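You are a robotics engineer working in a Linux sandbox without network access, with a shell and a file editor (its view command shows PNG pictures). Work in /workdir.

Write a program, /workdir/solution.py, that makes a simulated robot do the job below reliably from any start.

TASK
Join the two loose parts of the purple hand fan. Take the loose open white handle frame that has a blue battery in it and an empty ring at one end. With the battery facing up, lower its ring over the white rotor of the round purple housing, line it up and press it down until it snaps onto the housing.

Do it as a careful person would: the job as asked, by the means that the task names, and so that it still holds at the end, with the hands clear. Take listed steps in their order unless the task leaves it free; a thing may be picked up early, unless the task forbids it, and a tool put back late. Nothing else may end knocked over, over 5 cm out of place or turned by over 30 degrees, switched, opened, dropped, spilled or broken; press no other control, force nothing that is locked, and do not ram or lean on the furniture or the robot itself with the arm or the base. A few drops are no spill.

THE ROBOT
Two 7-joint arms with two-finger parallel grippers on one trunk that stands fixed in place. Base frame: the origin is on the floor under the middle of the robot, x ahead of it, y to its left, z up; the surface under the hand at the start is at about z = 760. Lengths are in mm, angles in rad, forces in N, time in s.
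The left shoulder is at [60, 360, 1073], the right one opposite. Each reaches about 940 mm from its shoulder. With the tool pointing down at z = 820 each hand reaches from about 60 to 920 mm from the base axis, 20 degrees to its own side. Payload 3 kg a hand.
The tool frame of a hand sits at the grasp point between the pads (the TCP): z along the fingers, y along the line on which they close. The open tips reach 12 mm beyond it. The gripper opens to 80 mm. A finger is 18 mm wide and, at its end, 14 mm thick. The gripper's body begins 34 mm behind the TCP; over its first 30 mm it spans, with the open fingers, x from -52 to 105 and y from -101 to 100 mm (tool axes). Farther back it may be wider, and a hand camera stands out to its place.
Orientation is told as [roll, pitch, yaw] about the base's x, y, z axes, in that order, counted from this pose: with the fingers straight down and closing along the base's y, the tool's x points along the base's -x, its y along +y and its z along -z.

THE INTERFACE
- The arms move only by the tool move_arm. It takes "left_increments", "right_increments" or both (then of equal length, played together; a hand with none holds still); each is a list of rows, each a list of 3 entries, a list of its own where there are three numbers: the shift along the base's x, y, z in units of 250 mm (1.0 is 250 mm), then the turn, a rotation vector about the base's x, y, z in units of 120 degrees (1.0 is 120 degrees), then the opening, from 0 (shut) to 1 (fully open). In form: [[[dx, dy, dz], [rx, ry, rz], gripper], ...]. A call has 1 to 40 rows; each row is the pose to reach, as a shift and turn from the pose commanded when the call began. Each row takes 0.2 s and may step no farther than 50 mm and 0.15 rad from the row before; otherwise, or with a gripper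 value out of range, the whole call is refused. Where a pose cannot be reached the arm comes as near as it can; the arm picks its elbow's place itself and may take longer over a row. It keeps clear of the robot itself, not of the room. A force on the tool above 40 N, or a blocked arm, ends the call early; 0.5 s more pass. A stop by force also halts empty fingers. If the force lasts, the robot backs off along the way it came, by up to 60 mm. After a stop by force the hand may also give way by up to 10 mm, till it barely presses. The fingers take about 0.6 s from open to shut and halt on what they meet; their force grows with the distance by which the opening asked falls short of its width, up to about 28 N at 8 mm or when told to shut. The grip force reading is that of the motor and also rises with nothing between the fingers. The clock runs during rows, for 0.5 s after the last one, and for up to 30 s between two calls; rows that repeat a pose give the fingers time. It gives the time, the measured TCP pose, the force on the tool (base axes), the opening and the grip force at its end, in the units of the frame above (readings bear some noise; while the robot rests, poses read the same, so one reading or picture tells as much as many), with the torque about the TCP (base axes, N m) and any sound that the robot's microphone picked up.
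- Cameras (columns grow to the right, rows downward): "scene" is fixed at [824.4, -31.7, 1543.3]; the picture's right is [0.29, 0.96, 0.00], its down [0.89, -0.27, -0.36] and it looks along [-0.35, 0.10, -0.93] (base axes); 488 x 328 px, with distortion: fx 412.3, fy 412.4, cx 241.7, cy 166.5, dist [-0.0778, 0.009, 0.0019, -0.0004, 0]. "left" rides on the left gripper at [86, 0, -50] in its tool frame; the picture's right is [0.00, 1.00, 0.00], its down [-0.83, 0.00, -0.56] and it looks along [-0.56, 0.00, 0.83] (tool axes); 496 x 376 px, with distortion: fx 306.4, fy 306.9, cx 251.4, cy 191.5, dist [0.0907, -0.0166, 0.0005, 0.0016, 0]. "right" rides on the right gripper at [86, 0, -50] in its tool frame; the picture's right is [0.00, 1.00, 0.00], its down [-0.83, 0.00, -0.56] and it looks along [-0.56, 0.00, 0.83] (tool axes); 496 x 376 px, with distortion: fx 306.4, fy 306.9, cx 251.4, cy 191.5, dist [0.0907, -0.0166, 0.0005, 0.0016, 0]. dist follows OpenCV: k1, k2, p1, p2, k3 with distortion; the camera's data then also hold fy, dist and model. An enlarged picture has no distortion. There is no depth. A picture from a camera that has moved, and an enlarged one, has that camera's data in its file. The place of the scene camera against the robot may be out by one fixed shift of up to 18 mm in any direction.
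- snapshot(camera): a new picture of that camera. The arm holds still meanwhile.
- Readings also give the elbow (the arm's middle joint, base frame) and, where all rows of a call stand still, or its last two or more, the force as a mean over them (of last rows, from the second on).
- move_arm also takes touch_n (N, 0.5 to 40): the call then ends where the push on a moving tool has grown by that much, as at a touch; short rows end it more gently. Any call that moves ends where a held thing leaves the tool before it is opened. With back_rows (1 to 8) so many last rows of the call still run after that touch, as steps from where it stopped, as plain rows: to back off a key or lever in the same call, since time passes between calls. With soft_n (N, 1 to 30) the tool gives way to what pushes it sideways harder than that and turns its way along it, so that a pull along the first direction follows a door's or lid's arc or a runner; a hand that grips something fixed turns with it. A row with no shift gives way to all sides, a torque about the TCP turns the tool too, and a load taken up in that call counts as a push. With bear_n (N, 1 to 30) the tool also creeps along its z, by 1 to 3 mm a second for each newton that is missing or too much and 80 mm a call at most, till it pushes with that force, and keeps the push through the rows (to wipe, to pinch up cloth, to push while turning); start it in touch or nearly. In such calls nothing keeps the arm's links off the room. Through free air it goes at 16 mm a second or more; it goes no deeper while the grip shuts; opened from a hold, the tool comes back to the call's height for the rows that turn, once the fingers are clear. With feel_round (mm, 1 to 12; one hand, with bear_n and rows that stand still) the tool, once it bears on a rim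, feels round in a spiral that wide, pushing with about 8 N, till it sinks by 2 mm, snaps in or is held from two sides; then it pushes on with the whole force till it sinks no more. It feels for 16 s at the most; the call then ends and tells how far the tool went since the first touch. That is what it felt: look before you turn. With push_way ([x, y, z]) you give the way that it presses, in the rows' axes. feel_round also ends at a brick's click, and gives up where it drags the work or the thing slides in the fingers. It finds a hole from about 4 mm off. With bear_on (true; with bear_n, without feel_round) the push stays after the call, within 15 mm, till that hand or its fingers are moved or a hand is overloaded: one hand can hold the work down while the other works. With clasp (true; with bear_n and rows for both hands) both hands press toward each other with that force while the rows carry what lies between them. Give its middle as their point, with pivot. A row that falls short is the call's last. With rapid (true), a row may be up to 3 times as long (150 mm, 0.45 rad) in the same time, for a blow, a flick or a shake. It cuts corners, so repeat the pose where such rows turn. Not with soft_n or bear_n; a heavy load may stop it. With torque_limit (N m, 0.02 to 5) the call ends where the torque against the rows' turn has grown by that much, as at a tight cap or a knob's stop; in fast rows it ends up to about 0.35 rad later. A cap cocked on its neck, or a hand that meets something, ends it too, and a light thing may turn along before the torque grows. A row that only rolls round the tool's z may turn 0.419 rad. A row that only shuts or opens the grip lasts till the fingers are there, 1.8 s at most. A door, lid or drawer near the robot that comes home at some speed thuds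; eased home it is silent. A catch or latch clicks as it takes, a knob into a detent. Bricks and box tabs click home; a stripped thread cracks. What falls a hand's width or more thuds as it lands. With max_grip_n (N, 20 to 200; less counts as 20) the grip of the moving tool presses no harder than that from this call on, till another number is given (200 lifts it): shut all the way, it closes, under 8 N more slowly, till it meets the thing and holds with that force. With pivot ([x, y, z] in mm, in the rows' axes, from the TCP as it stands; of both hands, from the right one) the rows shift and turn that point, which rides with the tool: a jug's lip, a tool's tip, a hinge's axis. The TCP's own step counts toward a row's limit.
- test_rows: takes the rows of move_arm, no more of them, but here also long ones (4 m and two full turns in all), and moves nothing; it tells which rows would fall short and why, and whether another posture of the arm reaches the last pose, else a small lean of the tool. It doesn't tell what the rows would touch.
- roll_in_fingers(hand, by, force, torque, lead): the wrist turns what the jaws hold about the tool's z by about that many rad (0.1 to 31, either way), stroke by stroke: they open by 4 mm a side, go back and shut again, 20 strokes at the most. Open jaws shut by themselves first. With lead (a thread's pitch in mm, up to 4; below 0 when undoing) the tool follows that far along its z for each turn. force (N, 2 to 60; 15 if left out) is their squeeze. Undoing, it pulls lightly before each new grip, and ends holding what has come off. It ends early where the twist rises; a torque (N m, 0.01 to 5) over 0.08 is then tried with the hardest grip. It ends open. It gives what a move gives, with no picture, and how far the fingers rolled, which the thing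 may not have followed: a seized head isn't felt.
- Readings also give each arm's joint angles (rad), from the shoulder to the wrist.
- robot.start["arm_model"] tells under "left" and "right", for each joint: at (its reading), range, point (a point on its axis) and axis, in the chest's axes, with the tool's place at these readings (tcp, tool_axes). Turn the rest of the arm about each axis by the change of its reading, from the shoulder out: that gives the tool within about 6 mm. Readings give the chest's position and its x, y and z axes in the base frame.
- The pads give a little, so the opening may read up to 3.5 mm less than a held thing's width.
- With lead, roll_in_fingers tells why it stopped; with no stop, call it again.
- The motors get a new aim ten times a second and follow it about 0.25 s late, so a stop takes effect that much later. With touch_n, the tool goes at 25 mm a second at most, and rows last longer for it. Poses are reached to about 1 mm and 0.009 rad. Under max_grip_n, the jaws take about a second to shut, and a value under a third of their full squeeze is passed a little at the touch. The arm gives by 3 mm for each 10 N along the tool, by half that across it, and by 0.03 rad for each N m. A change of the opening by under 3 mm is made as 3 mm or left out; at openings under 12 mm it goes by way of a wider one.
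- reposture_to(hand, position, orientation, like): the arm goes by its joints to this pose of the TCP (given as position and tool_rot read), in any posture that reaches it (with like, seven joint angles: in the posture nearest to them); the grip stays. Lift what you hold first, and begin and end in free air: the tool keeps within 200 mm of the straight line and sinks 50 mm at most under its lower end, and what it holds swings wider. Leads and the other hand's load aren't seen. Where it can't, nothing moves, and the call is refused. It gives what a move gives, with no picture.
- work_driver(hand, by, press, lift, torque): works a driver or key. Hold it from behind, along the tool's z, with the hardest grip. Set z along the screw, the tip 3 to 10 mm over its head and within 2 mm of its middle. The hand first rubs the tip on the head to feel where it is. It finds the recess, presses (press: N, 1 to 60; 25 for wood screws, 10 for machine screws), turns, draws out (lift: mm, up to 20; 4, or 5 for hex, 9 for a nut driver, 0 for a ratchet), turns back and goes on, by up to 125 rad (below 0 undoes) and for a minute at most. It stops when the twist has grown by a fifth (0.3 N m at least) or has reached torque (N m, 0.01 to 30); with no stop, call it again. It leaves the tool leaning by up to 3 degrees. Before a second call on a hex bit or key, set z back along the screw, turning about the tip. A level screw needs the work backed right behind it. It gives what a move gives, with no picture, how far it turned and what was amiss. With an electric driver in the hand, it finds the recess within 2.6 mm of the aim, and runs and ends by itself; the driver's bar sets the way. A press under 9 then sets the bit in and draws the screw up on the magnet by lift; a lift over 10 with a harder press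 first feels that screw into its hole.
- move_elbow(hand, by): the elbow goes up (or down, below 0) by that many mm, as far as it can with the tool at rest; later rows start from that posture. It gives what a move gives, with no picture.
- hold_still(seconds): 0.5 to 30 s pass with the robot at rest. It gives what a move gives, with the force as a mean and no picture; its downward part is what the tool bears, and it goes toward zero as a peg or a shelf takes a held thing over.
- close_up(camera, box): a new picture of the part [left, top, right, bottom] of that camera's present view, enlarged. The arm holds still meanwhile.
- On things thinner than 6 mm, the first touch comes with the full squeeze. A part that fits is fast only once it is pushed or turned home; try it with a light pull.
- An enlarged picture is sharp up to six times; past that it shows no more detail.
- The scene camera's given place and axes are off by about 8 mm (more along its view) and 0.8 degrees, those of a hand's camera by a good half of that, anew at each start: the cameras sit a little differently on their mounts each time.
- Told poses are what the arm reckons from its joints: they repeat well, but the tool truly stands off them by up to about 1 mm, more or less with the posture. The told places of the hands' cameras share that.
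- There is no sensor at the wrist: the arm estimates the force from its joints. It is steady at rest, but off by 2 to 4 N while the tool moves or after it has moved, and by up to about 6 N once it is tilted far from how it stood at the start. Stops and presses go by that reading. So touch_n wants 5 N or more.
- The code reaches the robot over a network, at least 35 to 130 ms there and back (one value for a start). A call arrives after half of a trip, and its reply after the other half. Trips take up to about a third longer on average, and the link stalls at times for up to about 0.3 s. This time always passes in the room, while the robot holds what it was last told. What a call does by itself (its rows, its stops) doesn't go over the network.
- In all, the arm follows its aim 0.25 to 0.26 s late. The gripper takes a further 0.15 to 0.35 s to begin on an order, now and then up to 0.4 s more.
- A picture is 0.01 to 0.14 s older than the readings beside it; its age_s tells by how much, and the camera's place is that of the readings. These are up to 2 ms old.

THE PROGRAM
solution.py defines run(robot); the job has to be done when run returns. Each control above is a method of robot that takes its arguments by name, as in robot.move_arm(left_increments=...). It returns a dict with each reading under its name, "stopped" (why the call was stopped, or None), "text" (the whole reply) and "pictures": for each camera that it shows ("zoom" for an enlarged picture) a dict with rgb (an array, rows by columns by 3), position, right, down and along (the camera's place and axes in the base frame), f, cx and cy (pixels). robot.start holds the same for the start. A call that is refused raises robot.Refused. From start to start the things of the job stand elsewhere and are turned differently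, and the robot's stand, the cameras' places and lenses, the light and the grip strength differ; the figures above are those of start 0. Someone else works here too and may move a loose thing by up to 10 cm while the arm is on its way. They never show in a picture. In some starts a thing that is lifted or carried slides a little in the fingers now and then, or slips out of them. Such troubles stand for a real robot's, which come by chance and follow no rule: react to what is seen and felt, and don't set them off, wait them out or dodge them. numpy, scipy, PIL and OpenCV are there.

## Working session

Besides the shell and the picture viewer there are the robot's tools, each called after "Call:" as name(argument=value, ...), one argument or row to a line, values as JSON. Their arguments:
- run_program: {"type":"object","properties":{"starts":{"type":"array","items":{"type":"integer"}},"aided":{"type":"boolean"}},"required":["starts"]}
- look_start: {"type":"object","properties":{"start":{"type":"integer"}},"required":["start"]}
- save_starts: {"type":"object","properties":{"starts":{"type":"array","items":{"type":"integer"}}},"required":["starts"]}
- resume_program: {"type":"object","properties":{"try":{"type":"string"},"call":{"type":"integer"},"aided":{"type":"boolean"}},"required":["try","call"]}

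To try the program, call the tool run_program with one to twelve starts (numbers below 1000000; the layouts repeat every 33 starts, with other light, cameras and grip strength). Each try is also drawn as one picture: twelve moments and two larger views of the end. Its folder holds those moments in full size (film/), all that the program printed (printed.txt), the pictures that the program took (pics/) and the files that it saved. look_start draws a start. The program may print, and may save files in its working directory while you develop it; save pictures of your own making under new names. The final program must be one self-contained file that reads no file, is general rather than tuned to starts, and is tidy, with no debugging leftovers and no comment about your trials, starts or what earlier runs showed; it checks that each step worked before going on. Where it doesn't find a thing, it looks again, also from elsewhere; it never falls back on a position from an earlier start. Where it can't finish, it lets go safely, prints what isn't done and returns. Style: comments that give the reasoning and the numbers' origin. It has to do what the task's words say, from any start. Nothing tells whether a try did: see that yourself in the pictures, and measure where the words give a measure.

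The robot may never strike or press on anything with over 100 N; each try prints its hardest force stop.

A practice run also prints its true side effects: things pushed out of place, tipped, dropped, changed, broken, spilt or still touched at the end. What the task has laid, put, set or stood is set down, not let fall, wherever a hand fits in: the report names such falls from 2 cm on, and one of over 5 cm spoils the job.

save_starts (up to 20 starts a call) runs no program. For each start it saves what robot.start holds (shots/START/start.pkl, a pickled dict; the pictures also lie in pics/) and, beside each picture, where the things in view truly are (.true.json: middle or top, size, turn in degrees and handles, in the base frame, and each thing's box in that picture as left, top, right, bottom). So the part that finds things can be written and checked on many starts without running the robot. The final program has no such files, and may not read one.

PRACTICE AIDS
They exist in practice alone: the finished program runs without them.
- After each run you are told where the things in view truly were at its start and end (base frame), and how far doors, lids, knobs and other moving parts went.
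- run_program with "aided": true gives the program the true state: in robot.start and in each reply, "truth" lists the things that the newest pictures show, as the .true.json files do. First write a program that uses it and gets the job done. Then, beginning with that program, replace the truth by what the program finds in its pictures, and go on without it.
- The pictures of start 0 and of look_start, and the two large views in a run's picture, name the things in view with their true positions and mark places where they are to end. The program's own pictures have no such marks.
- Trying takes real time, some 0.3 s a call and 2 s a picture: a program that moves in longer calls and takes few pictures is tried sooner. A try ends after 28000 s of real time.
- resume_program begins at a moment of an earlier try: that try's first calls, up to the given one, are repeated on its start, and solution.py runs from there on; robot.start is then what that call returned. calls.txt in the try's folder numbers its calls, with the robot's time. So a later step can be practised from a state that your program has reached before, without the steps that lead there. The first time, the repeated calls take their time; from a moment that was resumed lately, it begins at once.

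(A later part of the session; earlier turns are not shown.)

```bash
cd /workdir; cat dev/src/p3_fit.py dev/src/p4_arm.py
```

```text
# ------------------------------------------------------------------- fitting outlines closely
# Both parts have narrow, level top faces that are lighter than what lies beside them. An edge
# model has rows (point, outward), where outward leads from such a face across its edge.

def arc_edge(r, z, outward, *spans):
    """Arcs given in degrees from the part's x axis, on both of its sides."""
    angles = RAD(np.concatenate([np.arange(a, b, 3.) for a, b in spans]))
    angles = np.r_[angles, -angles]
    return np.stack([circle(r, z, angles), circle(outward, 0, angles)], 1)


def side_edge(xs, y, z, outward):
    """Lines along the part's x axis, on both of its sides."""
    return np.array([[[x, side * y, z], [0, side * outward, 0]] for x in xs for side in (1, -1)], float)


RIM_EDGES = np.concatenate([arc_edge(RIM_IN, RIM_Z, -1, (44, 180)), arc_edge(RIM_OUT, RIM_Z, 1, (44, 180))])
NOTCH_EDGES = np.array([[r * way(side * NOTCH_HALF) + RIM_Z * UP, way(side * (NOTCH_HALF - np.pi / 2))]
                        for r in np.linspace(RIM_IN + 0.6, RIM_OUT - 0.4, 6) for side in (1, -1)])
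RING_EDGES = np.concatenate([arc_edge(RING_IN, RING_Z, -1, (22, 180)),
                             arc_edge(RING_STEP, RING_Z, 1, (18, 34), (80, 122), (152, 176)),
                             arc_edge(RING_OUT, RING_Z, 1, (44, 54), (129, 143))])
WALL_XS = np.r_[28:42:3, 52:95:3]              # clips widen the walls between these stretches
FRAME_EDGES = np.concatenate([arc_edge(RING_IN, RING_Z, -1, (22, 180)), side_edge(WALL_XS, WALL_OUT, WALL_Z, 1),
                              side_edge(WALL_XS, WALL_IN, WALL_Z, -1)])
LEDGE_EDGES = arc_edge(RING_OUT, LEDGE_Z, 1, (60, 180))

Fit = namedtuple("Fit", "pose share count")   # share of the count of visible points that fit


def nudge(pose, step, pivot):
    """The pose shifted by step[:3] and turned by step[3:] about pivot, all in its own axes."""
    R = Rotation.from_rotvec(step[3:6]).as_matrix()
    return chain(pose, Pose(step[:3] + pivot - R @ pivot, R))


def lightness(view, sigma):
    """Red plus blue: high on white and on purple, low on the green mat."""
    return cv2.GaussianBlur(view.rgb[..., 0] + view.rgb[..., 2], (0, 0), sigma) + 20


def pixels_per_mm(view, point):
    return view.focal[0] / view.depth(point)


def edge_contrast(view, light, places, points, outward):
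    """With the points set at each of the places: how much lighter it is just inside than outside."""
    def read(some):
        inside, outside = (view.project(some[:, None] + points + k * outward) for k in (-0.9, 0.9))
        a, b = view.sample(light, inside), view.sample(light, outside)
        seen = np.minimum(view.sample(view.clear, inside), view.sample(view.clear, outside)) > 0.99
        return np.clip((a - b) / (a + b + 1), -0.15, 0.15) * seen
    return np.concatenate([read(places[k:k + 200]) for k in range(0, len(places), 200)])     # to spare memory


def search_pose(view, edges, pose, spans):
    """The best of all shifts (up to spans[:3]) and turns (spans[3:]) about the top face."""
    edges = edges[::max(1, len(edges) // 90) | 1]
    pivot = edges[0, 0] * UP
    light = lightness(view, 0.4 * pixels_per_mm(view, place(pose, pivot)) + 0.3)
    strides = (1.0, 1.0, 2.0, RAD(3), RAD(3), RAD(1))
    ticks = [np.linspace(-s, s, 2 * int(np.ceil(s / d)) + 1) for s, d in zip(spans, strides)]
    shifts = block(*ticks[:3]) @ pose.R.T
    best = (-np.inf, pose)
    for angles in block(*ticks[3:]):
        turned = nudge(pose, np.r_[0, 0, 0, angles], pivot)
        contrast = edge_contrast(view, light, shifts, place(turned, edges[:, 0]), edges[:, 1] @ turned.R.T)
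        score = contrast.sum(1) - np.abs(angles).sum() / 5
        if score.max() > best[0]:
            best = (score.max(), Pose(turned.p + shifts[score.argmax()], turned.R))
    return best[1]


def find_edges(view, light, pose, edges, reach):
    """Per model point: its pixel, the edge's normal, how far off the real edge is, and if found."""
    points, outward = place(pose, edges[:, 0]), edges[:, 1] @ pose.R.T
    pixels = view.project(points)
    tangent = view.project(points + 0.1 * np.cross(pose.R[:, 2], outward)) - pixels
    tangent /= np.linalg.norm(tangent, axis=1, keepdims=True) + 1e-9
    normal = tangent[:, ::-1] * [-1, 1]               # seen from above, this points outward
    offsets = np.linspace(-reach - 1, reach + 1, 8 * int(reach + 1) + 1)
    spacing = offsets[1] - offsets[0]
    line = pixels[:, None] + offsets[:, None] * normal[:, None]
    profile = sum(view.sample(light, line + k * tangent[:, None]) for k in (-1, 0, 1))
    drop = -ndimage.gaussian_filter1d(profile, 0.4 / spacing, 1, order=1) / spacing
    drop /= profile.max(1, keepdims=True) + 1
    is_peak = (drop[:, 1:-1] >= drop[:, :-2]) & (drop[:, 1:-1] > drop[:, 2:])
    k = np.argmax(is_peak * drop[:, 1:-1] * np.exp(-(offsets[1:-1] / reach) ** 2), 1) + 1
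    rows = np.arange(len(k))
    before, at, after = drop[rows, k - 1], drop[rows, k], drop[rows, k + 1]
    offset = offsets[k] + spacing * np.clip((before - after) / (2 * (before - 2 * at + after) - 1e-9), -1, 1)
    return pixels, normal, offset, is_peak[rows, k - 1] & (at > 0.012)


def fit_pose(view, edges, pose, spread, expected=None):
    """Robust least squares on the edges; spread is how far the pose may be from the expected."""
    pivot = edges[0, 0] * UP
    expected = expected or pose
    scale = pixels_per_mm(view, place(pose, pivot))
    light = lightness(view, max(0.6, 0.15 * scale))
    points, outward = place(pose, edges[:, 0]), edges[:, 1] @ pose.R.T
    edges = edges[view.sees(points - outward) & view.sees(points + 1.5 * outward)]
    if len(edges) < 30:
        return Fit(pose, 0., len(edges))
    off = chain(inverse(expected), pose)
    # The seventh unknown: by how many pixels light faces look wider than they are.
    step = np.r_[place(off, pivot) - pivot, Rotation.from_matrix(off.R).as_rotvec(), 0]
    stiffness = np.diag(1 / np.square([*spread, 0.4]))
    for reach in (1.2, 1.0, 0.7, 0.5, 0.4, 0.4):
        reach = max(reach * scale, 1.5)
        pose = nudge(expected, step, pivot)
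        pixels, normal, offset, found = find_edges(view, light, pose, edges, reach)
        slopes = np.array([np.sum((view.project(place(nudge(expected, step + 1e-4 * d, pivot), edges[:, 0]))
                                   - pixels) * normal, 1) / 1e-4 + d[6] for d in np.eye(7)]).T
        offset -= step[6]
        change = np.zeros(7)
        for _ in range(4):
            miss = offset - slopes @ change
            # Neighbouring points err alike, so each counts as if it were 0.6 mm uncertain.
            weight = found / (1 + (2.5 * miss / reach) ** 2) / (0.6 * scale) ** 2
            change = np.linalg.solve(slopes.T * weight @ slopes + stiffness,
                                     slopes.T * weight @ offset - stiffness @ step)
        step = step + change
    fitting = found & (np.abs(offset - slopes @ change) < max(0.25 * scale, 0.7))
    return Fit(nudge(expected, step, pivot), fitting.mean(), len(edges))


def past_rotor(view, housing, edges):
    """The edges that the rotor does not hide from this camera."""
    eye = place(inverse(housing), view.camera.p)
    points = edges[:, 0]
    free = np.ones(len(edges), bool)
    # Toward its top the blades are narrow and mostly leave the view free.
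    for z, radius in np.linspace((RIM_Z, ROTOR_R + 2), (ROTOR_Z, ROTOR_R - 5), 5):
        crossing = points + (eye - points) * ((z - points[:, 2]) / (eye[2] - points[:, 2]))[:, None]
        free &= np.hypot(crossing[:, 0], crossing[:, 1]) > radius
    return edges[free]


def search_notch(view, guess, shift):
    """From straight above: the place and turn at which the rim fits, and the sill in its notch."""
    light = lightness(view, 0.4 * pixels_per_mm(view, guess.p) + 0.3)
    angles = RAD(np.arange(0, 360, 4))
    across = np.arange(-shift - 2, shift + 2.5)
    places = guess.p + block(across, across, np.arange(-shift, shift + 1, 2))
    outer, inner, sill = (edge_contrast(view, light, places, circle(r, z, angles), circle(out, 0, angles))
                          for r, z, out in ((RIM_OUT, RIM_Z, 1), (RIM_IN, RIM_Z, -1), (RIM_OUT, SILL_Z, 1)))
    rim = outer + inner / 2
    width = int(2 * NOTCH_HALF / angles[1]) | 1
    score = rim.sum(1, keepdims=True) + width * ndimage.uniform_filter1d(sill - rim, width, 1, mode="wrap")
    at, k = np.unravel_index(score.argmax(), score.shape)
    return Pose(places[at], turn("z", angles[k]))


def fit_housing(view, guess, shift, from_above=False):
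    """The standing housing, up to shift from the guess; None if it is not there.

    The notch shows well only from straight above; seen from elsewhere, the guess keeps its turn.
    """
    if from_above:
        pose = search_notch(view, guess, shift)
    else:
        pose = search_pose(view, past_rotor(view, guess, RIM_EDGES), guess, (shift + 2, shift + 2, shift, 0, 0, 0))
    edges, spread = past_rotor(view, pose, RIM_EDGES), (shift, shift, shift, 0.003, 0.003, 0.05)
    pose = fit_pose(view, edges, pose, spread, Pose(guess.p, pose.R)).pose
    if from_above:
        pose = search_pose(view, NOTCH_EDGES, pose, (0, 0, 0, 0, 0, RAD(8)))
        edges = np.concatenate([edges, NOTCH_EDGES])
    fit = fit_pose(view, edges, pose, spread, Pose(guess.p, pose.R))
    return fit if fit.share > 0.62 and fit.count > 45 else None


def fit_frame(view, guess, shift, tilt, edges=None):
    """The frame, up to shift and tilt from the guess; None if it is not there."""
    if edges is None:
        # The ledge round the ring is its outline, except where its side faces the camera.
        sight = unit(place(inverse(guess), view.camera.p))
        edges = np.concatenate([FRAME_EDGES, LEDGE_EDGES[LEDGE_EDGES[:, 1] @ sight < 0.2]])
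    pose = search_pose(view, edges, guess, (shift + 2, shift + 2, shift, 0, tilt, RAD(3)))
    fit = fit_pose(view, edges, pose, (shift, shift, shift, 0.003 + tilt / 2, 0.003 + tilt, 0.05), guess)
    return fit if fit.share > 0.5 and fit.count > 80 else None


def fit_held_frame(view, guess):
    """The ring in front of the camera. The jaws let it slide and tip, but not roll or swing."""
    spread = (5, 3, 5, 0.01, 0.1, 0.01)
    fit = fit_pose(view, RING_EDGES, guess, spread)
    for spans in ((4, 3, 4, 0, RAD(3), 0), (12, 1, 24, 0, RAD(21), 0)):
        if fit.share < 0.75:
            other = fit_pose(view, RING_EDGES, search_pose(view, RING_EDGES, guess, spans), spread)
            fit = max(fit, other, key=lambda f: f.share * f.count)
    return fit if fit.share > 0.5 and fit.count > 55 else None


class Mounts:
    """How the hand cameras truly sit and how high the table is, from all sightings so far.

    A part that stands still must come out at one place from every side. That is linear in the
    cameras' small shifts and turns, the table's height and the places of the parts.
    """

    def __init__(self):
        self.offsets = {"left": np.zeros(6), "right": np.zeros(6)}
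        self.table = TABLE_Z
        self.sightings = []

    def correct(self, view):
        view.camera = nudge(view.told, self.offsets[view.side], np.zeros(3))
        return view

    def knows(self, side):
        return any(seen[0][0] == side for seen in self.sightings)

    def margin(self, side):
        """How far off a part may seem in this hand's pictures: three times the told error at first."""
        return 7 if self.knows(side) else 15

    def learn(self, views, poses, height):
        """Take in one part's poses as fitted in several views; height is that of its top face."""
        self.sightings.append([(view.side, view.told, place(inverse(view.camera), pose.p + height * UP), height)
                               for view, pose in zip(views, poses)])
        n = 13 + 2 * len(self.sightings)
        # Told errors of a hand camera: about 4.5 mm, more along its view, and 0.45 degrees.
        errors = [3.5, 3.5, 5.5, 0.005, 0.005, 0.005]
        rows = [np.eye(13, n) / np.r_[errors, errors, 1.][:, None]]
        values = [np.zeros(13)]
        for k, seen in enumerate(self.sightings):
            for side, told, point, top in seen:
                row = np.zeros((3, n))
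                at = 6 * (side == "right")
                row[:, at:at + 6] = np.hstack([-np.eye(3), np.cross(np.eye(3), point)])
                row[:, [13 + 2 * k, 14 + 2 * k, 12]] = told.R.T
                # Distance comes from apparent size and is less sure than direction.
                distance = np.linalg.norm(point)
                ray = np.outer(point, point) / distance ** 2
                weight = (np.eye(3) - ray) / 0.4 + ray / (0.3 + 0.004 * distance)
                rows.append(weight @ row)
                values.append(weight @ (point + (told.p - (TABLE_Z + top) * UP) @ told.R))
        rows, values = np.vstack(rows), np.concatenate(values)
        solution = np.linalg.lstsq(rows, values, rcond=None)[0]
        if np.abs(rows @ solution - values)[-3 * len(views):].max() > 5:
            self.sightings.pop()
            raise Trouble("a part moved between two pictures")
        self.offsets = {"left": solution[:6], "right": solution[6:12]}
        self.table = TABLE_Z + solution[12]
        yaws = np.array([heading(chain(chain(self.correct_told(view), inverse(view.camera)), pose))
                         for view, pose in zip(views, poses)])
        return Pose(np.r_[solution[-2:], self.table], turn("z", np.angle(np.exp(1j * yaws).sum())))

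    def correct_told(self, view):
        return nudge(view.told, self.offsets[view.side], np.zeros(3))
# ---------------------------------------------------------------------------------- the arms

TOOL_DOWN = np.diag([-1., 1., -1.])
CAMERA_AT = np.array([86., 0., -50.])          # in the tool's axes
CAMERA_SLANT = np.arctan2(0.5613, 0.8277)      # a pitch of this much makes it look straight down
CAMERA_AXES = np.array([[0, 1, 0], [-0.8277, 0, -0.5613], [-0.5613, 0, 0.8277]]).T
FINGER_TIP = 12.0


class Stance(namedtuple("Stance", "p yaw pitch")):
    """A pose of the hand. Its camera looks along yaw; pitch leans the wrist that way."""

    @property
    def pose(self):
        return Pose(self.p, turn("z", self.yaw) @ turn("y", self.pitch) @ TOOL_DOWN)

    def raised(self, mm):
        return self._replace(p=self.p + mm * UP)


def stance_of(pose):
    R = pose.R @ TOOL_DOWN
    return Stance(pose.p, np.arctan2(-R[0, 1], R[1, 1]), np.arctan2(-R[2, 0], R[2, 2]))


def looking_at(point, distance, yaw, pitch):
    """The stance that has the point in the middle of the hand camera's picture."""
    R = Stance(point, yaw, pitch).pose.R
    return Stance(point - R @ (CAMERA_AT + distance * CAMERA_AXES[:, 2]), yaw, pitch)


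def unit(vector):
    return vector / (np.linalg.norm(vector) + 1e-9)


def corner(a, b, opposite):
    """The angle between two sides of a triangle."""
    return np.arccos(np.clip((a * a + b * b - opposite * opposite) / (2 * a * b), -1, 1))


def between(a, b, share):
    return Stance(*(x + (y - x) * share for x, y in zip(a, b)))


def path_through(stances, stride):
    """Steps short enough for one row each, without the first stance."""
    path = []
    for a, b in zip(stances, stances[1:]):
        steps = max(np.linalg.norm(b.p - a.p) / stride, np.hypot(b.yaw - a.yaw, b.pitch - a.pitch) / 0.13)
        n = int(np.ceil(steps - 1e-6))
        path += [between(a, b, k / n) for k in range(1, n + 1)]
    return path or [stances[-1]]


class Arm:
    # From the arm model: shoulder to elbow and elbow to wrist, the angles of the links' axes to
    # these lines, and the wrist's offsets across and along the tool.
    UPPER, FORE, UPPER_ANGLE, FORE_ANGLE = 326.6, 392.8, 0.255, 0.212
    WRIST_ACROSS, WRIST_ALONG = 88.0, 207.0
    LONGEST = 713.0                            # a little short of the straight arm

    def __init__(self, robot, side):
        self.robot, self.side, self.reading = robot, side, robot.start
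        model = robot.start["arm_model"][side]
        chest = Pose(np.array(robot.start["chest position"]), np.array(robot.start["chest axes"]).T)
        self.shoulder = place(chest, model["point"][0])
        self.roll_range = model["range"][6]
        # One arm is the other's mirror image: its joints 1, 3, 5 and 7 count the other way round.
        self.sense = np.sign(model["axis"][0][2])
        self.opening = min(self.read("finger_gap"), 80.)
        self.heard_snap = False
        self.adopt_reading()

    def read(self, name):
        return self.reading[f"{self.side}_{name}"]

    @property
    def tool(self):
        R = Rotation.from_euler("xyz", self.read("tool_rot")).as_matrix() @ TOOL_DOWN
        return Pose(np.array(self.read("position"), float), R)

    def azimuth(self, point):
        return np.arctan2(*(point - self.shoulder)[1::-1])

    def adopt_reading(self):
        """After a stop the pose last commanded is about where the hand stands."""
        self.aim = stance_of(self.tool)
        near = self.azimuth(self.aim.p) - self.sense * self.read("joint angles")[6]
        self.aim = self.aim._replace(yaw=near + wrap(self.aim.yaw - near))
        self.commanded, self.settled = self.tool, False

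    def posture(self, stance):
        """With the elbow on top: the distance from shoulder to wrist, and the seven joints."""
        R = stance.pose.R
        flange = stance.p - self.WRIST_ALONG * R[:, 2]
        across = way(self.azimuth(flange))
        for _ in range(5):
            reach = flange - self.WRIST_ACROSS * across - self.shoulder
            stretch = np.linalg.norm(reach)
            rise = np.arcsin(reach[2] / stretch)
            slope = rise - corner(self.FORE, stretch, self.UPPER) - self.FORE_ANGLE
            forearm = np.cos(slope) * unit(reach * [1, 1, 0]) + np.sin(slope) * UP
            across = unit(forearm - forearm @ R[:, 2] * R[:, 2])
        upper = np.pi / 2 - rise - corner(self.UPPER, stretch, self.FORE) - self.UPPER_ANGLE
        elbow_axis, wrist_axis = np.cross(UP, forearm), np.cross(forearm, R[:, 2])
        twist = np.arctan2(np.cross(elbow_axis, wrist_axis) @ forearm, elbow_axis @ wrist_axis)
        middle = np.mean(self.roll_range)
        roll = middle + wrap(self.sense * np.arctan2(across @ R[:, 1], -across @ R[:, 0]) - middle)
        return stretch, [self.sense * np.arctan2(reach[1], reach[0]), upper, 0., np.pi / 2 - slope - upper,
                         self.sense * twist, np.arccos(forearm @ R[:, 2]), roll]

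    def strain(self, stance):
        """0 for an easy pose, more for an awkward one, infinite out of reach."""
        stretch, joints = self.posture(stance)
        # Each hand keeps to its side of the parked other one; a straight wrist turns wildly.
        if (stretch > self.LONGEST or stance.p[1] * np.sign(self.shoulder[1]) < -210
                or joints[5] < 0.3 or abs(joints[4]) > 1.4):
            return np.inf
        # Near the last joint's stop the elbow has to swing aside.
        at_stop = max(self.roll_range[0] + 0.1 - joints[6], joints[6] - self.roll_range[1] + 0.1, 0)
        return max(stretch - 695, 0) / 6 + 8 * at_stop + 10 * max(0.1 - joints[1], 0)

    def reaches(self, stance):
        """Less strict than strain(), so that a planned pose still passes after a small correction."""
        stretch, joints = self.posture(stance)
        return stretch < self.LONGEST + 4 and joints[5] > 0.1

    def unwound(self, stance, sequel=None):
        """The same stance, its yaw counted so that the wrist's stop is not in the way to it or its sequel."""
        sequel = sequel or stance
        near = self.azimuth(sequel.p) - self.sense * self.posture(sequel)[1][6]
        return stance._replace(yaw=near + wrap(stance.yaw - near))

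    def facing(self, stance):
        """The same stance, its yaw counted so that the hand turns to it the short way."""
        return stance._replace(yaw=self.aim.yaw + wrap(stance.yaw - self.aim.yaw))

    def within_reach(self, stance):
        excess = self.posture(stance)[0] - self.LONGEST
        return stance._replace(p=stance.p - max(excess, 0) * way(self.azimuth(stance.p)))

    def route(self, goal, height):
        """Up to the height, across, and down to the goal."""
        start, end = (s.raised(max(height - s.p[2], 0)) for s in (self.aim, goal))
        via = [end]
        if abs(end.yaw - start.yaw) > 1:
            # A wide turn is made with the hand upright, which keeps the wrist bent.
            via = [between(start, end, k)._replace(pitch=0.) for k in (0.25, 0.75)] + via
        return [start, *[self.within_reach(s) for s in path_through([start] + via, 40)], goal]

    def travel(self, goal, height, **options):
        stop = self.move(*self.route(goal, height), **options)
        if stop:
            raise Trouble(f"the {self.side} arm stopped on its way: {stop}")
        if self.is_twisted() and self.strain(goal) < 0.5:
            self.reading = self.robot.move_elbow(hand=self.side, by=150)

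    def is_twisted(self):
        """Whether the elbow has swung aside, where the posture above no longer holds."""
        return abs(self.read("joint angles")[2]) > 0.7

    def reposture(self, stance):
        self.reading = self.robot.reposture_to(
            hand=self.side, position=list(stance.p), orientation=[0., stance.pitch, wrap(stance.yaw)],
            like=[float(angle) for angle in self.posture(stance)[1]])
        self.adopt_reading()

    def play(self, stances, opening, **options):
        rows = [[list((s.p - self.commanded.p) / 250),
                 list(Rotation.from_matrix(s.pose.R @ self.commanded.R.T).as_rotvec() / RAD(120)),
                 opening / 80] for s in stances]
        self.reading = self.robot.move_arm(**{self.side + "_increments": rows}, **options)
        self.opening, self.aim, self.commanded = opening, stances[-1], stances[-1].pose
        fell_short = "out of reach" in self.reading["text"]
        if self.reading["stopped"] or fell_short:
            self.adopt_reading()
        elif not self.settled and np.linalg.norm(self.read("ft_force")) < 3.5:
            # The reading at a stop is some mm off; the end of the next free move tells it exactly.
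            if np.linalg.norm(self.tool.p - self.commanded.p) > 1:
                self.commanded = self.tool
            self.settled = True
        self.heard_snap |= "snap" in str(self.reading.get("heard"))
        return self.reading["stopped"] or ("out of reach" if fell_short else None)

    def move(self, *stances, opening=None, stride=45., **options):
        """Go through the stances; returns why the arm stopped early, or None."""
        path = path_through((self.aim, *stances), stride)
        path.append(path[-1])                     # the arm follows late, so the last row is repeated
        for k in range(0, len(path), 20):         # 20 rows stay within half a turn
            stop = self.play(path[k:k + 20], self.opening if opening is None else opening, **options)
            if stop:
                return stop
        return None
```

```bash
cd /workdir; cat dev/src/p5_map.py dev/src/p6_plan.py; cat dev/x_debug.py; cat dev/t_held.py
```

```text
# ------------------------------------------------------------------ what stands on the table

STEREO_CELL = 1.5
LOWEST = 7.0                      # anything lower is lost in the map's noise
TALLEST = 70.0                    # a whole fan, the tallest thing near the parts


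def stereo_points(views, table):
    """Points of the things in the first view, from views taken side by side and looking down.

    The pictures are laid flat on the table; whatever stands above it then appears shifted from
    one to the next, by more the higher it is. Only outlines and patterns give points.
    """
    eye = views[0].camera.p
    grid = level_grid(eye, 300, STEREO_CELL, table)
    size = grid.shape[1::-1]
    flats = [view.lay_flat(grid) for view in views]
    detail = [cv2.GaussianBlur(rgb, (0, 0), 0.7) - cv2.GaussianBlur(rgb, (0, 0), 3) for rgb, _ in flats]
    usable = [ndimage.binary_erosion(known, iterations=5).astype(np.float32) for _, known in flats]
    # Even steps in that shift, from the floor to about 130 mm over the table.
    shifts = np.arange(-0.68, 0.5, 0.0125)
    costs = []
    for shift in shifts:
        height = (eye[2] - table) * shift / (1 + shift)
        total, count = 0, 1e-3
        for view, image, ok in zip(views[1:], detail[1:], usable[1:]):
            other = view.camera.p
            near, far = (1 - height / (e[2] - table) for e in (eye, other))
            origin = other + (eye + (grid[0, 0] - eye) * near - other) / far
            offset = (origin - grid[0, 0]) / STEREO_CELL
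            warp = np.array([[near / far, 0, offset[0]], [0, near / far, offset[1]]])
            image, ok = (cv2.warpAffine(a, warp, size, flags=cv2.INTER_LINEAR | cv2.WARP_INVERSE_MAP)
                         for a in (image, ok))
            total = total + ok * cv2.transform(cv2.absdiff(image, detail[0]), np.ones((1, 3)))
            count = count + ok
        costs.append(np.where(count > 1.9, cv2.GaussianBlur(total, (0, 0), 1.7), np.inf))
    costs = np.array(costs)
    best = np.clip(costs.argmin(0), 1, len(shifts) - 2)
    before, least, after = (np.minimum(np.take_along_axis(costs, best[None] + k, 0)[0], 1e6) for k in (-1, 0, 1))
    costs[np.abs(np.arange(len(shifts))[:, None, None] - best) <= 4] = np.inf
    rival = costs.min(0)
    sure = (usable[0] > 0) & (np.maximum(before, after) < 1e6) & np.isfinite(rival) & (rival > 1.35 * least + 2)
    fine = np.clip((before - after) / (2 * (before - 2 * least + after) + 1e-6), -0.5, 0.5)
    shift = shifts[best] + 0.0125 * fine
    # A true surface has neighbours at its height; a chance match has not.
    agree = sum(np.roll(sure, d, (0, 1)) & (np.abs(np.roll(shift, d, (0, 1)) - shift) < 0.02)
                for d in np.ndindex(5, 5) for d in [(d[0] - 2, d[1] - 2)])
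    # The motor's red lead is limp and belongs to the housing.
    red, blue = tints(flats[0][0])
    lead = ndimage.binary_dilation((red > 0.1) & (red > blue + 0.2), iterations=4)
    # The mat beside an outline borrows its shift, so it is left out.
    keep = sure & (agree >= 12) & ~lead & ~is_mat(*flats[0])
    return eye + (grid[keep] - eye) / (1 + shift[keep, None])


def is_mat(rgb, known):
    """The green of the table's mat; a sheen pales it but keeps its hue."""
    hue, saturation, _ = cv2.split(cv2.cvtColor(cv2.GaussianBlur(rgb, (0, 0), 0.6) / 255, cv2.COLOR_RGB2HSV))
    greenish = known & (np.abs(hue - 150) < 32) & (saturation > 0.12)
    return greenish & (np.abs(hue - np.median(hue[greenish])) < 22) if greenish.any() else greenish


class TableMap:
    """Heights over the table, where its mat is bare, and how far it reaches; without the parts."""
    CELL = 2.0

    def __init__(self, surveys, table, housing, frame):
        self.table = table
        self.grid = level_grid((650, 0), (550, 900), self.CELL, table)
        self.heights = np.zeros(self.grid.shape[:2], np.float32)
        self.bare = np.zeros(self.grid.shape[:2], bool)
        measured = np.zeros_like(self.bare)
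        for views in surveys:
            points = stereo_points(views, table)
            np.maximum.at(self.heights, self.cells(points), points[:, 2] - table)
            flats = [view.lay_flat(self.grid) for view in views]
            self.bare |= np.any([is_mat(*flat) for flat in flats], 0)
            measured |= ndimage.binary_erosion(np.all([known for _, known in flats], 0), iterations=8)
        outline = self.mat_outline()
        # Nothing tall floats over bare mat: such a point is a chance match.
        empty = outline & (ndimage.uniform_filter((self.bare | ~outline) * 1., 9) > 0.9)
        self.heights[empty & (self.heights > 22)] = 0
        self.heights = np.minimum(self.heights, TALLEST)
        own = ndimage.distance_transform_edt(self.parts(housing, frame) == 0) * self.CELL < 12
        self.heights[own] = 0
        # So is a raised speck that stands alone; even a wire loop gives more cells than that.
        raised = self.heights >= LOWEST
        labels, _ = ndimage.label(ndimage.binary_dilation(raised, iterations=3))
        self.heights[raised & (np.bincount(labels.ravel(), raised.ravel()) < 20)[labels]] = 0
        self.bare |= own & outline
        self.inside = ndimage.distance_transform_edt(outline) * self.CELL
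        unknown = ndimage.binary_opening(~measured & ~self.bare & (self.inside > 8), iterations=2)
        self.heights[unknown], self.unknown = TALLEST, self.grid[unknown]
        # Thin things that stick out of a tall one, like a fan's wire loop, count as part of it.
        near_tall = ndimage.distance_transform_edt(self.heights < 16) * self.CELL < 30
        self.heights = np.maximum(self.heights, 12 * (near_tall & ~self.bare & (self.heights > 3)))

    def mat_outline(self):
        labels, _ = ndimage.label(ndimage.binary_opening(self.bare, iterations=4))
        large = (np.bincount(labels.ravel()) > 1500)[labels] & (labels > 0)
        mask = np.zeros(self.bare.shape, np.uint8)
        if large.any():
            cv2.fillConvexPoly(mask, cv2.convexHull(cv2.findNonZero(large.astype(np.uint8))), 1)
        return mask > 0

    def cells(self, points):
        index = np.round((points - self.grid[0, 0]) / self.CELL).astype(int)
        return tuple(np.clip(index[..., k], 0, n - 1) for k, n in zip((1, 0), self.heights.shape))

    def parts(self, housing=None, frame=None):
        """Heights of the two parts alone."""
        heights = np.zeros_like(self.heights)
        shapes = [(frame, circle(RING_OUT, 0), RING_Z),
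                  (frame, block([0, TAIL], [-WALL_OUT, WALL_OUT], [0]), BATTERY_Z),
                  (housing, circle(RIM_OUT, 0), RIM_Z), (housing, circle(ROTOR_R, 0), ROTOR_Z)]
        for pose, corners, top in shapes:
            if pose is not None:
                rows, columns = self.cells(place(pose, corners))
                cv2.fillConvexPoly(heights, cv2.convexHull(np.stack([columns, rows], 1).astype(np.int32)), top)
        return heights

    def obstacles(self, margin, housing=None, frame=None):
        """A function that tells how deep the worst of some points lies in something."""
        reach = 2 * int(margin / self.CELL) + 1
        heights = cv2.dilate(np.maximum(self.heights, self.parts(housing, frame)),
                             cv2.getStructuringElement(cv2.MORPH_ELLIPSE, (reach, reach)))
        heights[heights < LOWEST] = -np.inf
        return lambda points: np.max(heights[self.cells(points)] + self.table - points[..., 2], -1)
# ---------------------------------------------------------------------------------- planning

NARROW, WIDE = 46.0, 74.0         # openings: round the handle or the rotor; round the housing
GRIP_AT = 56.0                    # behind the frame's button, and the whole ring stays in view
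GRIPS_AT = (GRIP_AT, 70, 84, 98, 112, 124)       # these will do just to lay it somewhere else
SEAT_Z = 14.0                     # height of the frame's floor with its ring in the housing
HOVER_Z = ROTOR_Z + 10
DETOUR = 12                       # cost of laying the frame down on the way
LEANS = RAD([0, 7, 14, 20, -7, -13, -17, -21])   # any more and the hand meets the battery or rotor
FOOTPRINT = np.concatenate([circle(RING_OUT, RING_FOOT)[::3], block(np.linspace(25, TAIL, 12), [-17, 0, 17], [0])])

Hold = namedtuple("Hold", "arm lean at")                   # how a hand holds the frame
Shift = namedtuple("Shift", "arm grip path")               # the housing's way to a better place
Press = namedtuple("Press", "arm lean angle")              # the hand on the ring; angle to the handle
Plan = namedtuple("Plan", "cost shift hold direct press")


def cheapest(options):
    """The possible ones of some (cost, ...), the cheapest first."""
    return sorted((option for option in options if np.isfinite(option[0])), key=lambda option: option[0])


def best_of(options):
    return next(iter(cheapest(options)), (np.inf, None))


def lean_cost(pitch):
    """Upright is best. Leaning back, the camera comes close to the ring and sees it less well."""
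    return 9 * pitch if pitch > 0 else 100 * pitch ** 2


def hand_points(opening):
    """The undersides of fingers, body and camera, in the tool's axes."""
    def fingers(ys, z):
        ys = opening / 2 + np.array(ys)
        return block([-9, -3, 3, 9], np.r_[ys, -ys], [z])
    camera = block(np.linspace(70, 105, 5), np.linspace(-22, 22, 6), [-34])     # its face slants up from there
    return np.concatenate([fingers([2, 8, 14], FINGER_TIP), fingers([20], -10), fingers([28], -25),
                           block(np.linspace(-40, 40, 11), np.linspace(-101, 101, 26), [-34]),
                           camera + np.outer(105 - camera[:, 0], [0, 0, -np.tan(CAMERA_SLANT)])])


def holding(frame, hold):
    """The stance that holds the frame's side walls, the fingertips 3.5 mm over its floor."""
    height = 3.5 + FINGER_TIP * np.cos(hold.lean) + 9 * abs(np.sin(hold.lean))
    return Stance(place(frame, [hold.at, 0, height]), heading(frame), hold.lean + pitch_of(frame))


def pressing(housing, press):
    """The stance that has two fingertips on the ring, left and right of the rotor."""
    tips = Stance(housing.p + (SEAT_Z + RING_Z) * UP, heading(housing) + press.angle, press.lean)
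    # A leaning finger touches with its corner, which belongs over the ring's middle.
    return tips._replace(p=place(tips.pose, [7 * (press.lean > 0), 0, -FINGER_TIP]))


def lifted(pose, mm):
    return Pose(pose.p + mm * UP, pose.R)


def standing(pose, table):
    """The pose set upright on the table."""
    return Pose(np.r_[pose.p[:2], table], turn("z", heading(pose)))


def shifted(housing, angle, slide):
    """The housing swung round its cooling plate and slid toward it.

    The plate trails on its leads. It hardly turns or moves while the housing swings by up to 50
    degrees about a point 28 mm toward it, and goes up to 38 mm away from it or 20 mm nearer.
    """
    return nudge(housing, np.r_[slide * way(PLATE_WAY), 0, 0, angle], 28 * way(PLATE_WAY))


def shift_cost(home, angle, slide):
    """The motor's plug is dragged like the middle of its lead, and must stay within 50 mm of its place."""
    drag = np.linalg.norm(place(shifted(home, angle, slide), LEAD_MIDDLE) - place(home, LEAD_MIDDLE))
    return 6 + 5 * abs(angle) + abs(slide) / 10 + 3 * max(drag - 34, 0)


class Planner:
    # Once let go, the handle slopes from the housing down to the table.
    HANDLE = block(np.linspace(36, TAIL, 20), np.linspace(-WALL_OUT, WALL_OUT, 7), [0])
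    HANDLE[:, 2] = SEAT_Z * (TAIL - HANDLE[:, 0]) / (TAIL - RIM_OUT)

    def __init__(self, arms, table_map, housing, frame):
        self.arms, self.map, self.housing, self.frame = arms, table_map, housing, frame
        self.on_things = table_map.obstacles(0)
        self.in_things = table_map.obstacles(4)
        self.near_things = table_map.obstacles(14)
        self.in_things_or_housing = table_map.obstacles(4, housing=housing)
        self.in_things_or_frame = table_map.obstacles(4, frame=frame)

    def hand_cost(self, arm, stance, opening, depth_in):
        blocked = depth_in(place(stance.pose, hand_points(opening))) > -2
        return np.inf if blocked else arm.strain(stance)

    def room_cost(self, housing):
        """How badly the handle would lie on a housing that stands like this."""
        # The tail has to come down on the table, and the housing has to stand on it.
        inside = self.map.inside[self.map.cells(place(housing, [[TAIL - 4, 0, 0], [95, 0, 0], [0, 0, 0]]))]
        level = place(lifted(housing, SEAT_Z), self.HANDLE * [1, 1, 0])
        if inside[1] < 8 or inside[2] < 24 or self.on_things(level) > 0:
            return np.inf
        # Over something low is a last resort: a plain white thing shows only by its low outline.
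        sloping = place(housing, self.HANDLE)
        return (40 * (self.in_things(level) > 0) + 100 * (self.in_things(sloping) > 5)
                + 12 * (self.near_things(sloping) > 5) + 12 * (inside[0] < 8))

    def pick_cost(self, frame, hold):
        if np.linalg.norm((place(frame, [hold.at, 0, 0]) - hold.arm.shoulder)[:2]) > 805 + 230 * abs(hold.lean):
            return np.inf                         # plainly too far, which saves working out the posture
        return self.hand_cost(hold.arm, holding(frame, hold), NARROW, self.in_things_or_housing)

    def press(self, housing):
        """The best (cost, Press)."""
        presses = [Press(arm, lean, angle) for arm in self.arms for lean in RAD([0, 8, 16])
                   for angle in RAD([0, 25, -25, 180, 155, -155])]
        return best_of((self.hand_cost(press.arm, pressing(housing, press), NARROW, self.in_things)
                        + lean_cost(press.lean) + 0.5 * abs(np.sin(press.angle)) + 0.3 * (abs(press.angle) > 1), press)
                       for press in presses)

    def shift(self, goal):
        """The best (cost, Shift) that takes the housing by its wall, clear of the notch."""
        change = chain(inverse(self.housing), goal)
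        pivot = 28 * way(PLATE_WAY)
        step = np.r_[place(change, pivot) - pivot, 0, 0, heading(change)]
        path = [nudge(self.housing, step * k, pivot) for k in np.linspace(0, 1, 7)]
        if any(self.in_things_or_frame(place(pose, circle(RIM_OUT, 3))) > 5 for pose in path[1:]):
            return np.inf, None
        options = []
        for arm in self.arms:
            for angle in RAD([0, 25, -25, 180, 155, -155]):
                for pitch in RAD([0, 10, -10, 18]):
                    stances = [Stance(pose.p + RIM_Z * UP, heading(self.housing) + step[5] * k + angle, pitch)
                               for pose, k in zip(path, np.linspace(0, 1, 7))]
                    # The wrist cannot pass its stop with the housing in the fingers.
                    if np.ptp([arm.unwound(s).yaw - s.yaw for s in stances]) < 1:
                        cost = max(self.hand_cost(arm, s, WIDE, self.in_things_or_frame) for s in stances[::3])
                        options.append((cost + lean_cost(pitch), Shift(arm, stances[0], stances)))
        return best_of(options)

    def seating_holds(self, housing):
        """(cost, Hold) for the ways to hold the frame over a housing that stands like this."""
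        options = []
        for hold in [Hold(arm, lean, GRIP_AT) for arm in self.arms for lean in LEANS]:
            seat, hover = (holding(lifted(housing, z), hold) for z in (SEAT_Z, HOVER_Z))
            cost = max(self.hand_cost(hold.arm, seat, NARROW, self.in_things), hold.arm.strain(hover))
            options.append((cost + lean_cost(hold.lean), hold))
        return cheapest(options)

    def picking_holds(self):
        """(cost, Hold) for the ways to pick the frame up where it lies."""
        holds = [Hold(arm, lean, at) for arm in self.arms for lean in LEANS[:4] for at in GRIPS_AT]
        return cheapest((self.pick_cost(self.frame, hold) + lean_cost(hold.lean) + abs(hold.at - BALANCE_AT) / 15, hold)
                        for hold in holds)

    def rescue_hold(self):
        """For a frame that may lie anyhow: at its balance point, the camera leaning clear of the ring."""
        holds = [Hold(arm, lean, at) for arm in self.arms for lean in LEANS for at in GRIPS_AT]
        return best_of((self.pick_cost(self.frame, hold) + 30 * abs(hold.lean - RAD(14))
                        + abs(hold.at - BALANCE_AT) / 10, hold) for hold in holds)[1]

    def best_hold(self, housing):
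        """(cost, Hold, whether the frame can be taken straight from where it lies)."""
        options = []
        for cost, hold in self.seating_holds(housing):
            fetch = self.pick_cost(self.frame, hold)
            options.append((cost + min(fetch, DETOUR), hold, fetch < DETOUR))
        return min(options, key=lambda option: option[0], default=(np.inf, None, False))

    def plan(self, home):
        """The cheapest way to join the parts; the housing stays within safe moves from home."""
        moved = np.linalg.norm(self.housing.p - home.p) > 5     # then only real need moves it again
        places = [(0, None)] + [(24 * moved + shift_cost(home, angle, slide), shifted(home, angle, slide))
                                for angle in RAD(np.arange(-50, 51, 10)) for slide in (0, -13, -26, -38, 10, 20)]
        best = Plan(np.inf, None, None, False, None)
        for cost, goal in cheapest((cost + self.room_cost(goal or self.housing), goal) for cost, goal in places):
            if cost >= best.cost:
                break
            hold_cost, hold, direct = self.best_hold(goal or self.housing)
            if cost + hold_cost < best.cost:
                press_cost, press = self.press(goal or self.housing)
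                grip_cost, shift = self.shift(goal) if goal else (0, None)
                cost += hold_cost + press_cost + grip_cost
                if cost < best.cost:
                    best = Plan(cost, shift, hold, direct, press)
        return best if best.hold else None

    def fall_cost(self, frame):
        """How badly the frame would land if it slipped out of the fingers here."""
        frame = standing(frame, self.map.table)
        u, v, _ = place(inverse(frame), self.housing.p)
        # On the housing it stays upright only if its ring comes straight at the rotor.
        on_housing = -45 < u < TAIL + 20 and abs(v) < 48 and (abs(v) > 10 or u > 15)
        on_things = self.in_things(place(frame, FOOTPRINT * [1, 1, 0])) > 12
        off_table = self.map.inside[self.map.cells(place(frame, [[0, 0, 0], [BALANCE_AT, 0, 0]]))].min() < 15
        return 1 * on_housing + 1 * on_things + 3 * off_table

    def route(self, arm, goal, in_hand):
        """Level stances, 16 mm apart, on the safest way to carry the frame to the goal."""
        start = arm.aim._replace(p=np.r_[arm.aim.p[:2], goal.p[2]])
        corners = [goal._replace(p=goal.p + turn("z", goal.yaw) @ offset)
                   for offset in block(*[[65, -65, 0, 130, -130]] * 2, [0])]
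        behind = goal._replace(p=goal.p + 65 * way(goal.yaw))
        detours = [[]] + [[c] for c in corners] + [[c, behind] for c in corners]
        options = []
        for via in detours:
            route = [start] + path_through([start, *via, goal], 16)
            cost = sum(0.15 + self.fall_cost(chain(s.pose, in_hand)) for s in route)
            options.append((cost + sum(map(arm.strain, via)), route))
        return best_of(options)[1]

    def bare_spots(self, frame, keep_off):
        """(cost, pose) of places near the frame where it could lie, keep_off from the housing."""
        footprint = np.concatenate([block(np.linspace(-34, TAIL + 6, 24), np.linspace(-32, 32, 9), [0]),
                                    block([GRIP_AT - 12, GRIP_AT + 12], [-44, 44], [0])])
        # The frame balances well ahead of its last 25 mm, so these may hang over the table's edge.
        support = block([-RING_OUT, TAIL - 25, TAIL + 10], [-WALL_OUT, WALL_OUT], [0])
        empty = self.map.bare | (self.map.inside < 6)
        middle_now = place(frame, [65, 0, 0])
        middles = level_grid(middle_now, 400, 15, self.map.table).reshape(-1, 3)
        options = []
        for angle in RAD(np.arange(-165, 181, 15)):
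            R = turn("z", heading(frame) + angle)
            origins = middles - R @ [65, 0, 0]
            inside = self.map.inside[self.map.cells(origins[:, None] + support @ R.T)]
            origins, inside = (a[inside[:, :4].min(1) > 4] for a in (origins, inside))
            points = origins[:, None] + footprint @ R.T
            free = (empty[self.map.cells(points)].mean(1) > 0.99) & (self.near_things(points) < 0)
            free &= np.linalg.norm(points - self.housing.p, axis=2).min(1) > keep_off
            ways = np.linspace(middle_now, origins + R @ [65, 0, 0], 10)[..., :2]
            over_housing = np.linalg.norm(ways[3:] - self.housing.p[:2], axis=2).min(0) < 60
            costs = (np.linalg.norm(ways[-1] - ways[0], axis=1) / 60 + abs(angle) + 3 * over_housing
                     + 3 * (1 - ramp(inside.min(1), 0, 15)))
            options += [(cost, Pose(origin, R)) for cost, origin in zip(costs[free], origins[free])]
        return cheapest(options)

    def resting_place(self, frame, keep_off, *choices):
        """The best bare spot that one hold out of each choice can reach, and the first of these holds."""
        best = (np.inf, None, None)
        least = sum(choice[0][0] for choice in choices) if all(choices) else np.inf
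        for cost, pose in self.bare_spots(frame, keep_off):
            if cost + least >= best[0]:
                break
            picks = []
            for choice in choices:
                picks += cheapest((extra + self.pick_cost(pose, hold), hold) for extra, hold in choice)[:1]
            if len(picks) == len(choices) and cost + sum(extra for extra, _ in picks) < best[0]:
                best = (cost + sum(extra for extra, _ in picks), pose, picks[0][1])
        return best[1:]
# ---- DEBUG wrappers (dev only)
import pickle as _pk, time as _time
np.set_printoptions(precision=2,suppress=True,linewidth=200)
_LOG=[]; _T0=_time.process_time()
def _show(P): return np.r_[P.p,np.degrees(Rotation.from_matrix(P.R).as_euler('xyz'))]
_f=open('log.txt','w')
def _log(*a):
    print(*a,file=_f); _f.flush()
def _pv(v):
    d=dict(v.__dict__); d['rgb']=d['rgb'].astype('u1'); d['clear']=d['clear']>0; d['told']=tuple(d['told']); d['camera']=tuple(d['camera']); return d
def _wrapfit(name):
    g=globals()[name]
    def w(view,guess,*a,**k):
        r=g(view,guess,*a,**k)
        _log('  ',name,'guess',_show(guess),'->',r and (_show(r.pose),round(float(r.share),2),r.count))
        _LOG.append((name,_pv(view),tuple(guess),a,r and (tuple(r.pose),r.share,r.count)))
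        return r
    globals()[name]=w
for _n in ('fit_housing','fit_frame','fit_held_frame'): _wrapfit(_n)
_LAST={}
_fb=frame_by_battery
def frame_by_battery(view,last,half,table):
    r=_fb(view,last,half,table); _log('   battery',r and (_show(r[0]),r[1])); _LOG.append(('battery',_pv(view),tuple(last),(half,table),r and (tuple(r[0]),r[1],0))); return r
def _wrapm(cls,name,post=None):
    g=getattr(cls,name)
    def w(self,*a,**k):
        if not post: _log(name,'t',_LAST.get('t'),'cpu',round(_time.process_time()-_T0))
        r=g(self,*a,**k)
        if post: post(self,r,*a,**k)
        return r
    setattr(cls,name,w)
for _n in ('look_round','survey','inspect_housing','shift_housing','pick_frame','put_frame_down','seat_ring','line_up','let_go','press_ring','clear_hands','carry','pass_frame_on','recover_frame','lay_frame_flat','lower_ring','see_frame_on_housing'): _wrapm(Job,_n)
def _truth(rep):
    return ' '.join(f"{t['name'][:5]}{t['centre']}/{t['yaw']}/{t['tilt']}" for t in rep.get('truth') or [] if t['name'] in ('motor housing',) or (t['name']=='handle frame' and t['centre'][0]<870 and abs(t['centre'][0]-879)>2))
def _cool(rep):
    j=_LAST.get('job')
    if j and j.housing:
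        for t in rep.get('truth') or []:
            if t['name'] in ('cooling plate','motor plug') and np.linalg.norm((np.array(t['centre'])-j.housing.p)[:2])<85:
                v=(t['name'],tuple(t['centre']),t['yaw'],t['tilt'])
                if v!=_LAST.get(t['name']): _LAST[t['name']]=v; _log('   COOLER',v)
def _pplay(self,r,stances,opening,**k):
    _cool(self.reading)
    _LAST['t']=self.reading['time']; j=_LAST.get('job')
    _log('     move',self.side[0],len(stances),stances[-1].p,np.degrees(stances[-1][1:]),'err',self.tool.p-stances[-1].p,'F',self.read('ft_force'),'gap',self.read('finger_gap'),'q3',self.read('joint angles')[2],'q7',self.read('joint angles')[6],r or '',self.reading.get('heard') or '',
         ('ring-h',_show(chain(inverse(j.housing),j.carried()))) if j and j.in_hand and np.linalg.norm((j.carried().p-j.housing.p)[:2])<10 else '',_truth(self.reading))
    if 'feel_round' in k: _log('  FEEL',self.reading['text'][:400])
    if r=='out of reach': _log([l for l in self.reading['text'].split('\n') if 'out of reach' in l])
_wrapm(Arm,'play',_pplay)
_wrapm(Mounts,'learn',lambda s,r,*a:_log('   learn',_show(r),'L',s.offsets['left']*[1,1,1,57,57,57],'R',s.offsets['right']*[1,1,1,57,57,57],'table',round(s.table,2)))
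def _pplan(s,r,home):
    _log('  PLAN',r and (round(float(r.cost),1),r.hold.arm.side,round(np.degrees(r.hold.lean)),r.direct,r.shift and (r.shift.arm.side,r.shift.path[-1].p-r.shift.path[0].p,round(np.degrees(r.shift.path[-1].yaw-r.shift.path[0].yaw)),round(np.degrees(r.shift.grip.pitch)))),'room',s.room_cost(s.housing))
    j=_LAST['job']; _LOG.append(('plan',[[_pv(x) for x in v.views] for v in j.surveys],j.table,tuple(s.housing),s.frame and tuple(s.frame),tuple(home)))
_wrapm(Planner,'plan',_pplan)
_wrapm(Planner,'resting_place',lambda s,r,*a:_log('  REST',r[0] and (_show(r[0]),r[1].arm.side,round(np.degrees(r[1].lean)),r[1].at)))
_wrapm(Job,'housing_comes_along',lambda s,r:_log('  ALONG',r))
_wrapm(Job,'__init__',lambda s,r,*a:_LAST.update(job=s))
_run=run
def run(robot):
    try: _run(robot)
    finally:
        _log('end t',_LAST.get('t'),'cpu',round(_time.process_time()-_T0)); _pk.dump(_LOG,open('log.pkl','wb'))
exec(open('dev/lib.py').read())
from multiprocessing import Pool
def one(d):
    out=[]
    if not os.path.exists(d+'/log.pkl'): return []
    for i,e in enumerate(pickle.load(open(d+'/log.pkl','rb'))):
        if e[0]!='fit_held_frame': continue
        _,v,g,a,r=e; v=unview(v); v.clear[:]=1; g=Pose(*g)
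        n=fit_held_frame(v,g)
        lean=np.degrees(stance_of(tool_of(v)).pitch-pitch_of(g))
        out.append((os.path.basename(d),i,lean,r and (round(float(r[1]),2),r[2]),n and (round(float(n.share),2),n.count),
           show(chain(inverse(g),n.pose)) if n else None, show(chain(inverse(Pose(*r[0])),n.pose)) if n and r else None))
    return out
ds=[d for a in sys.argv[1:] for d in sorted(glob.glob('/workdir/runs/%s'%a))]
with Pool(2) as p: R=[x for l in p.imap(one,ds) for x in l]
for r in R:
    if r[2]<-12 or r[6] is None or abs(r[6][:3]).max()>0.4 or abs(r[6][4])>1: print(r[0],r[1],round(r[2]),r[3],r[4],'vs guess',r[5],'vs old',r[6])
a=np.array([r[6] for r in R if r[6] is not None]); print(len(a),np.percentile(abs(a),[50,95],axis=0))
```

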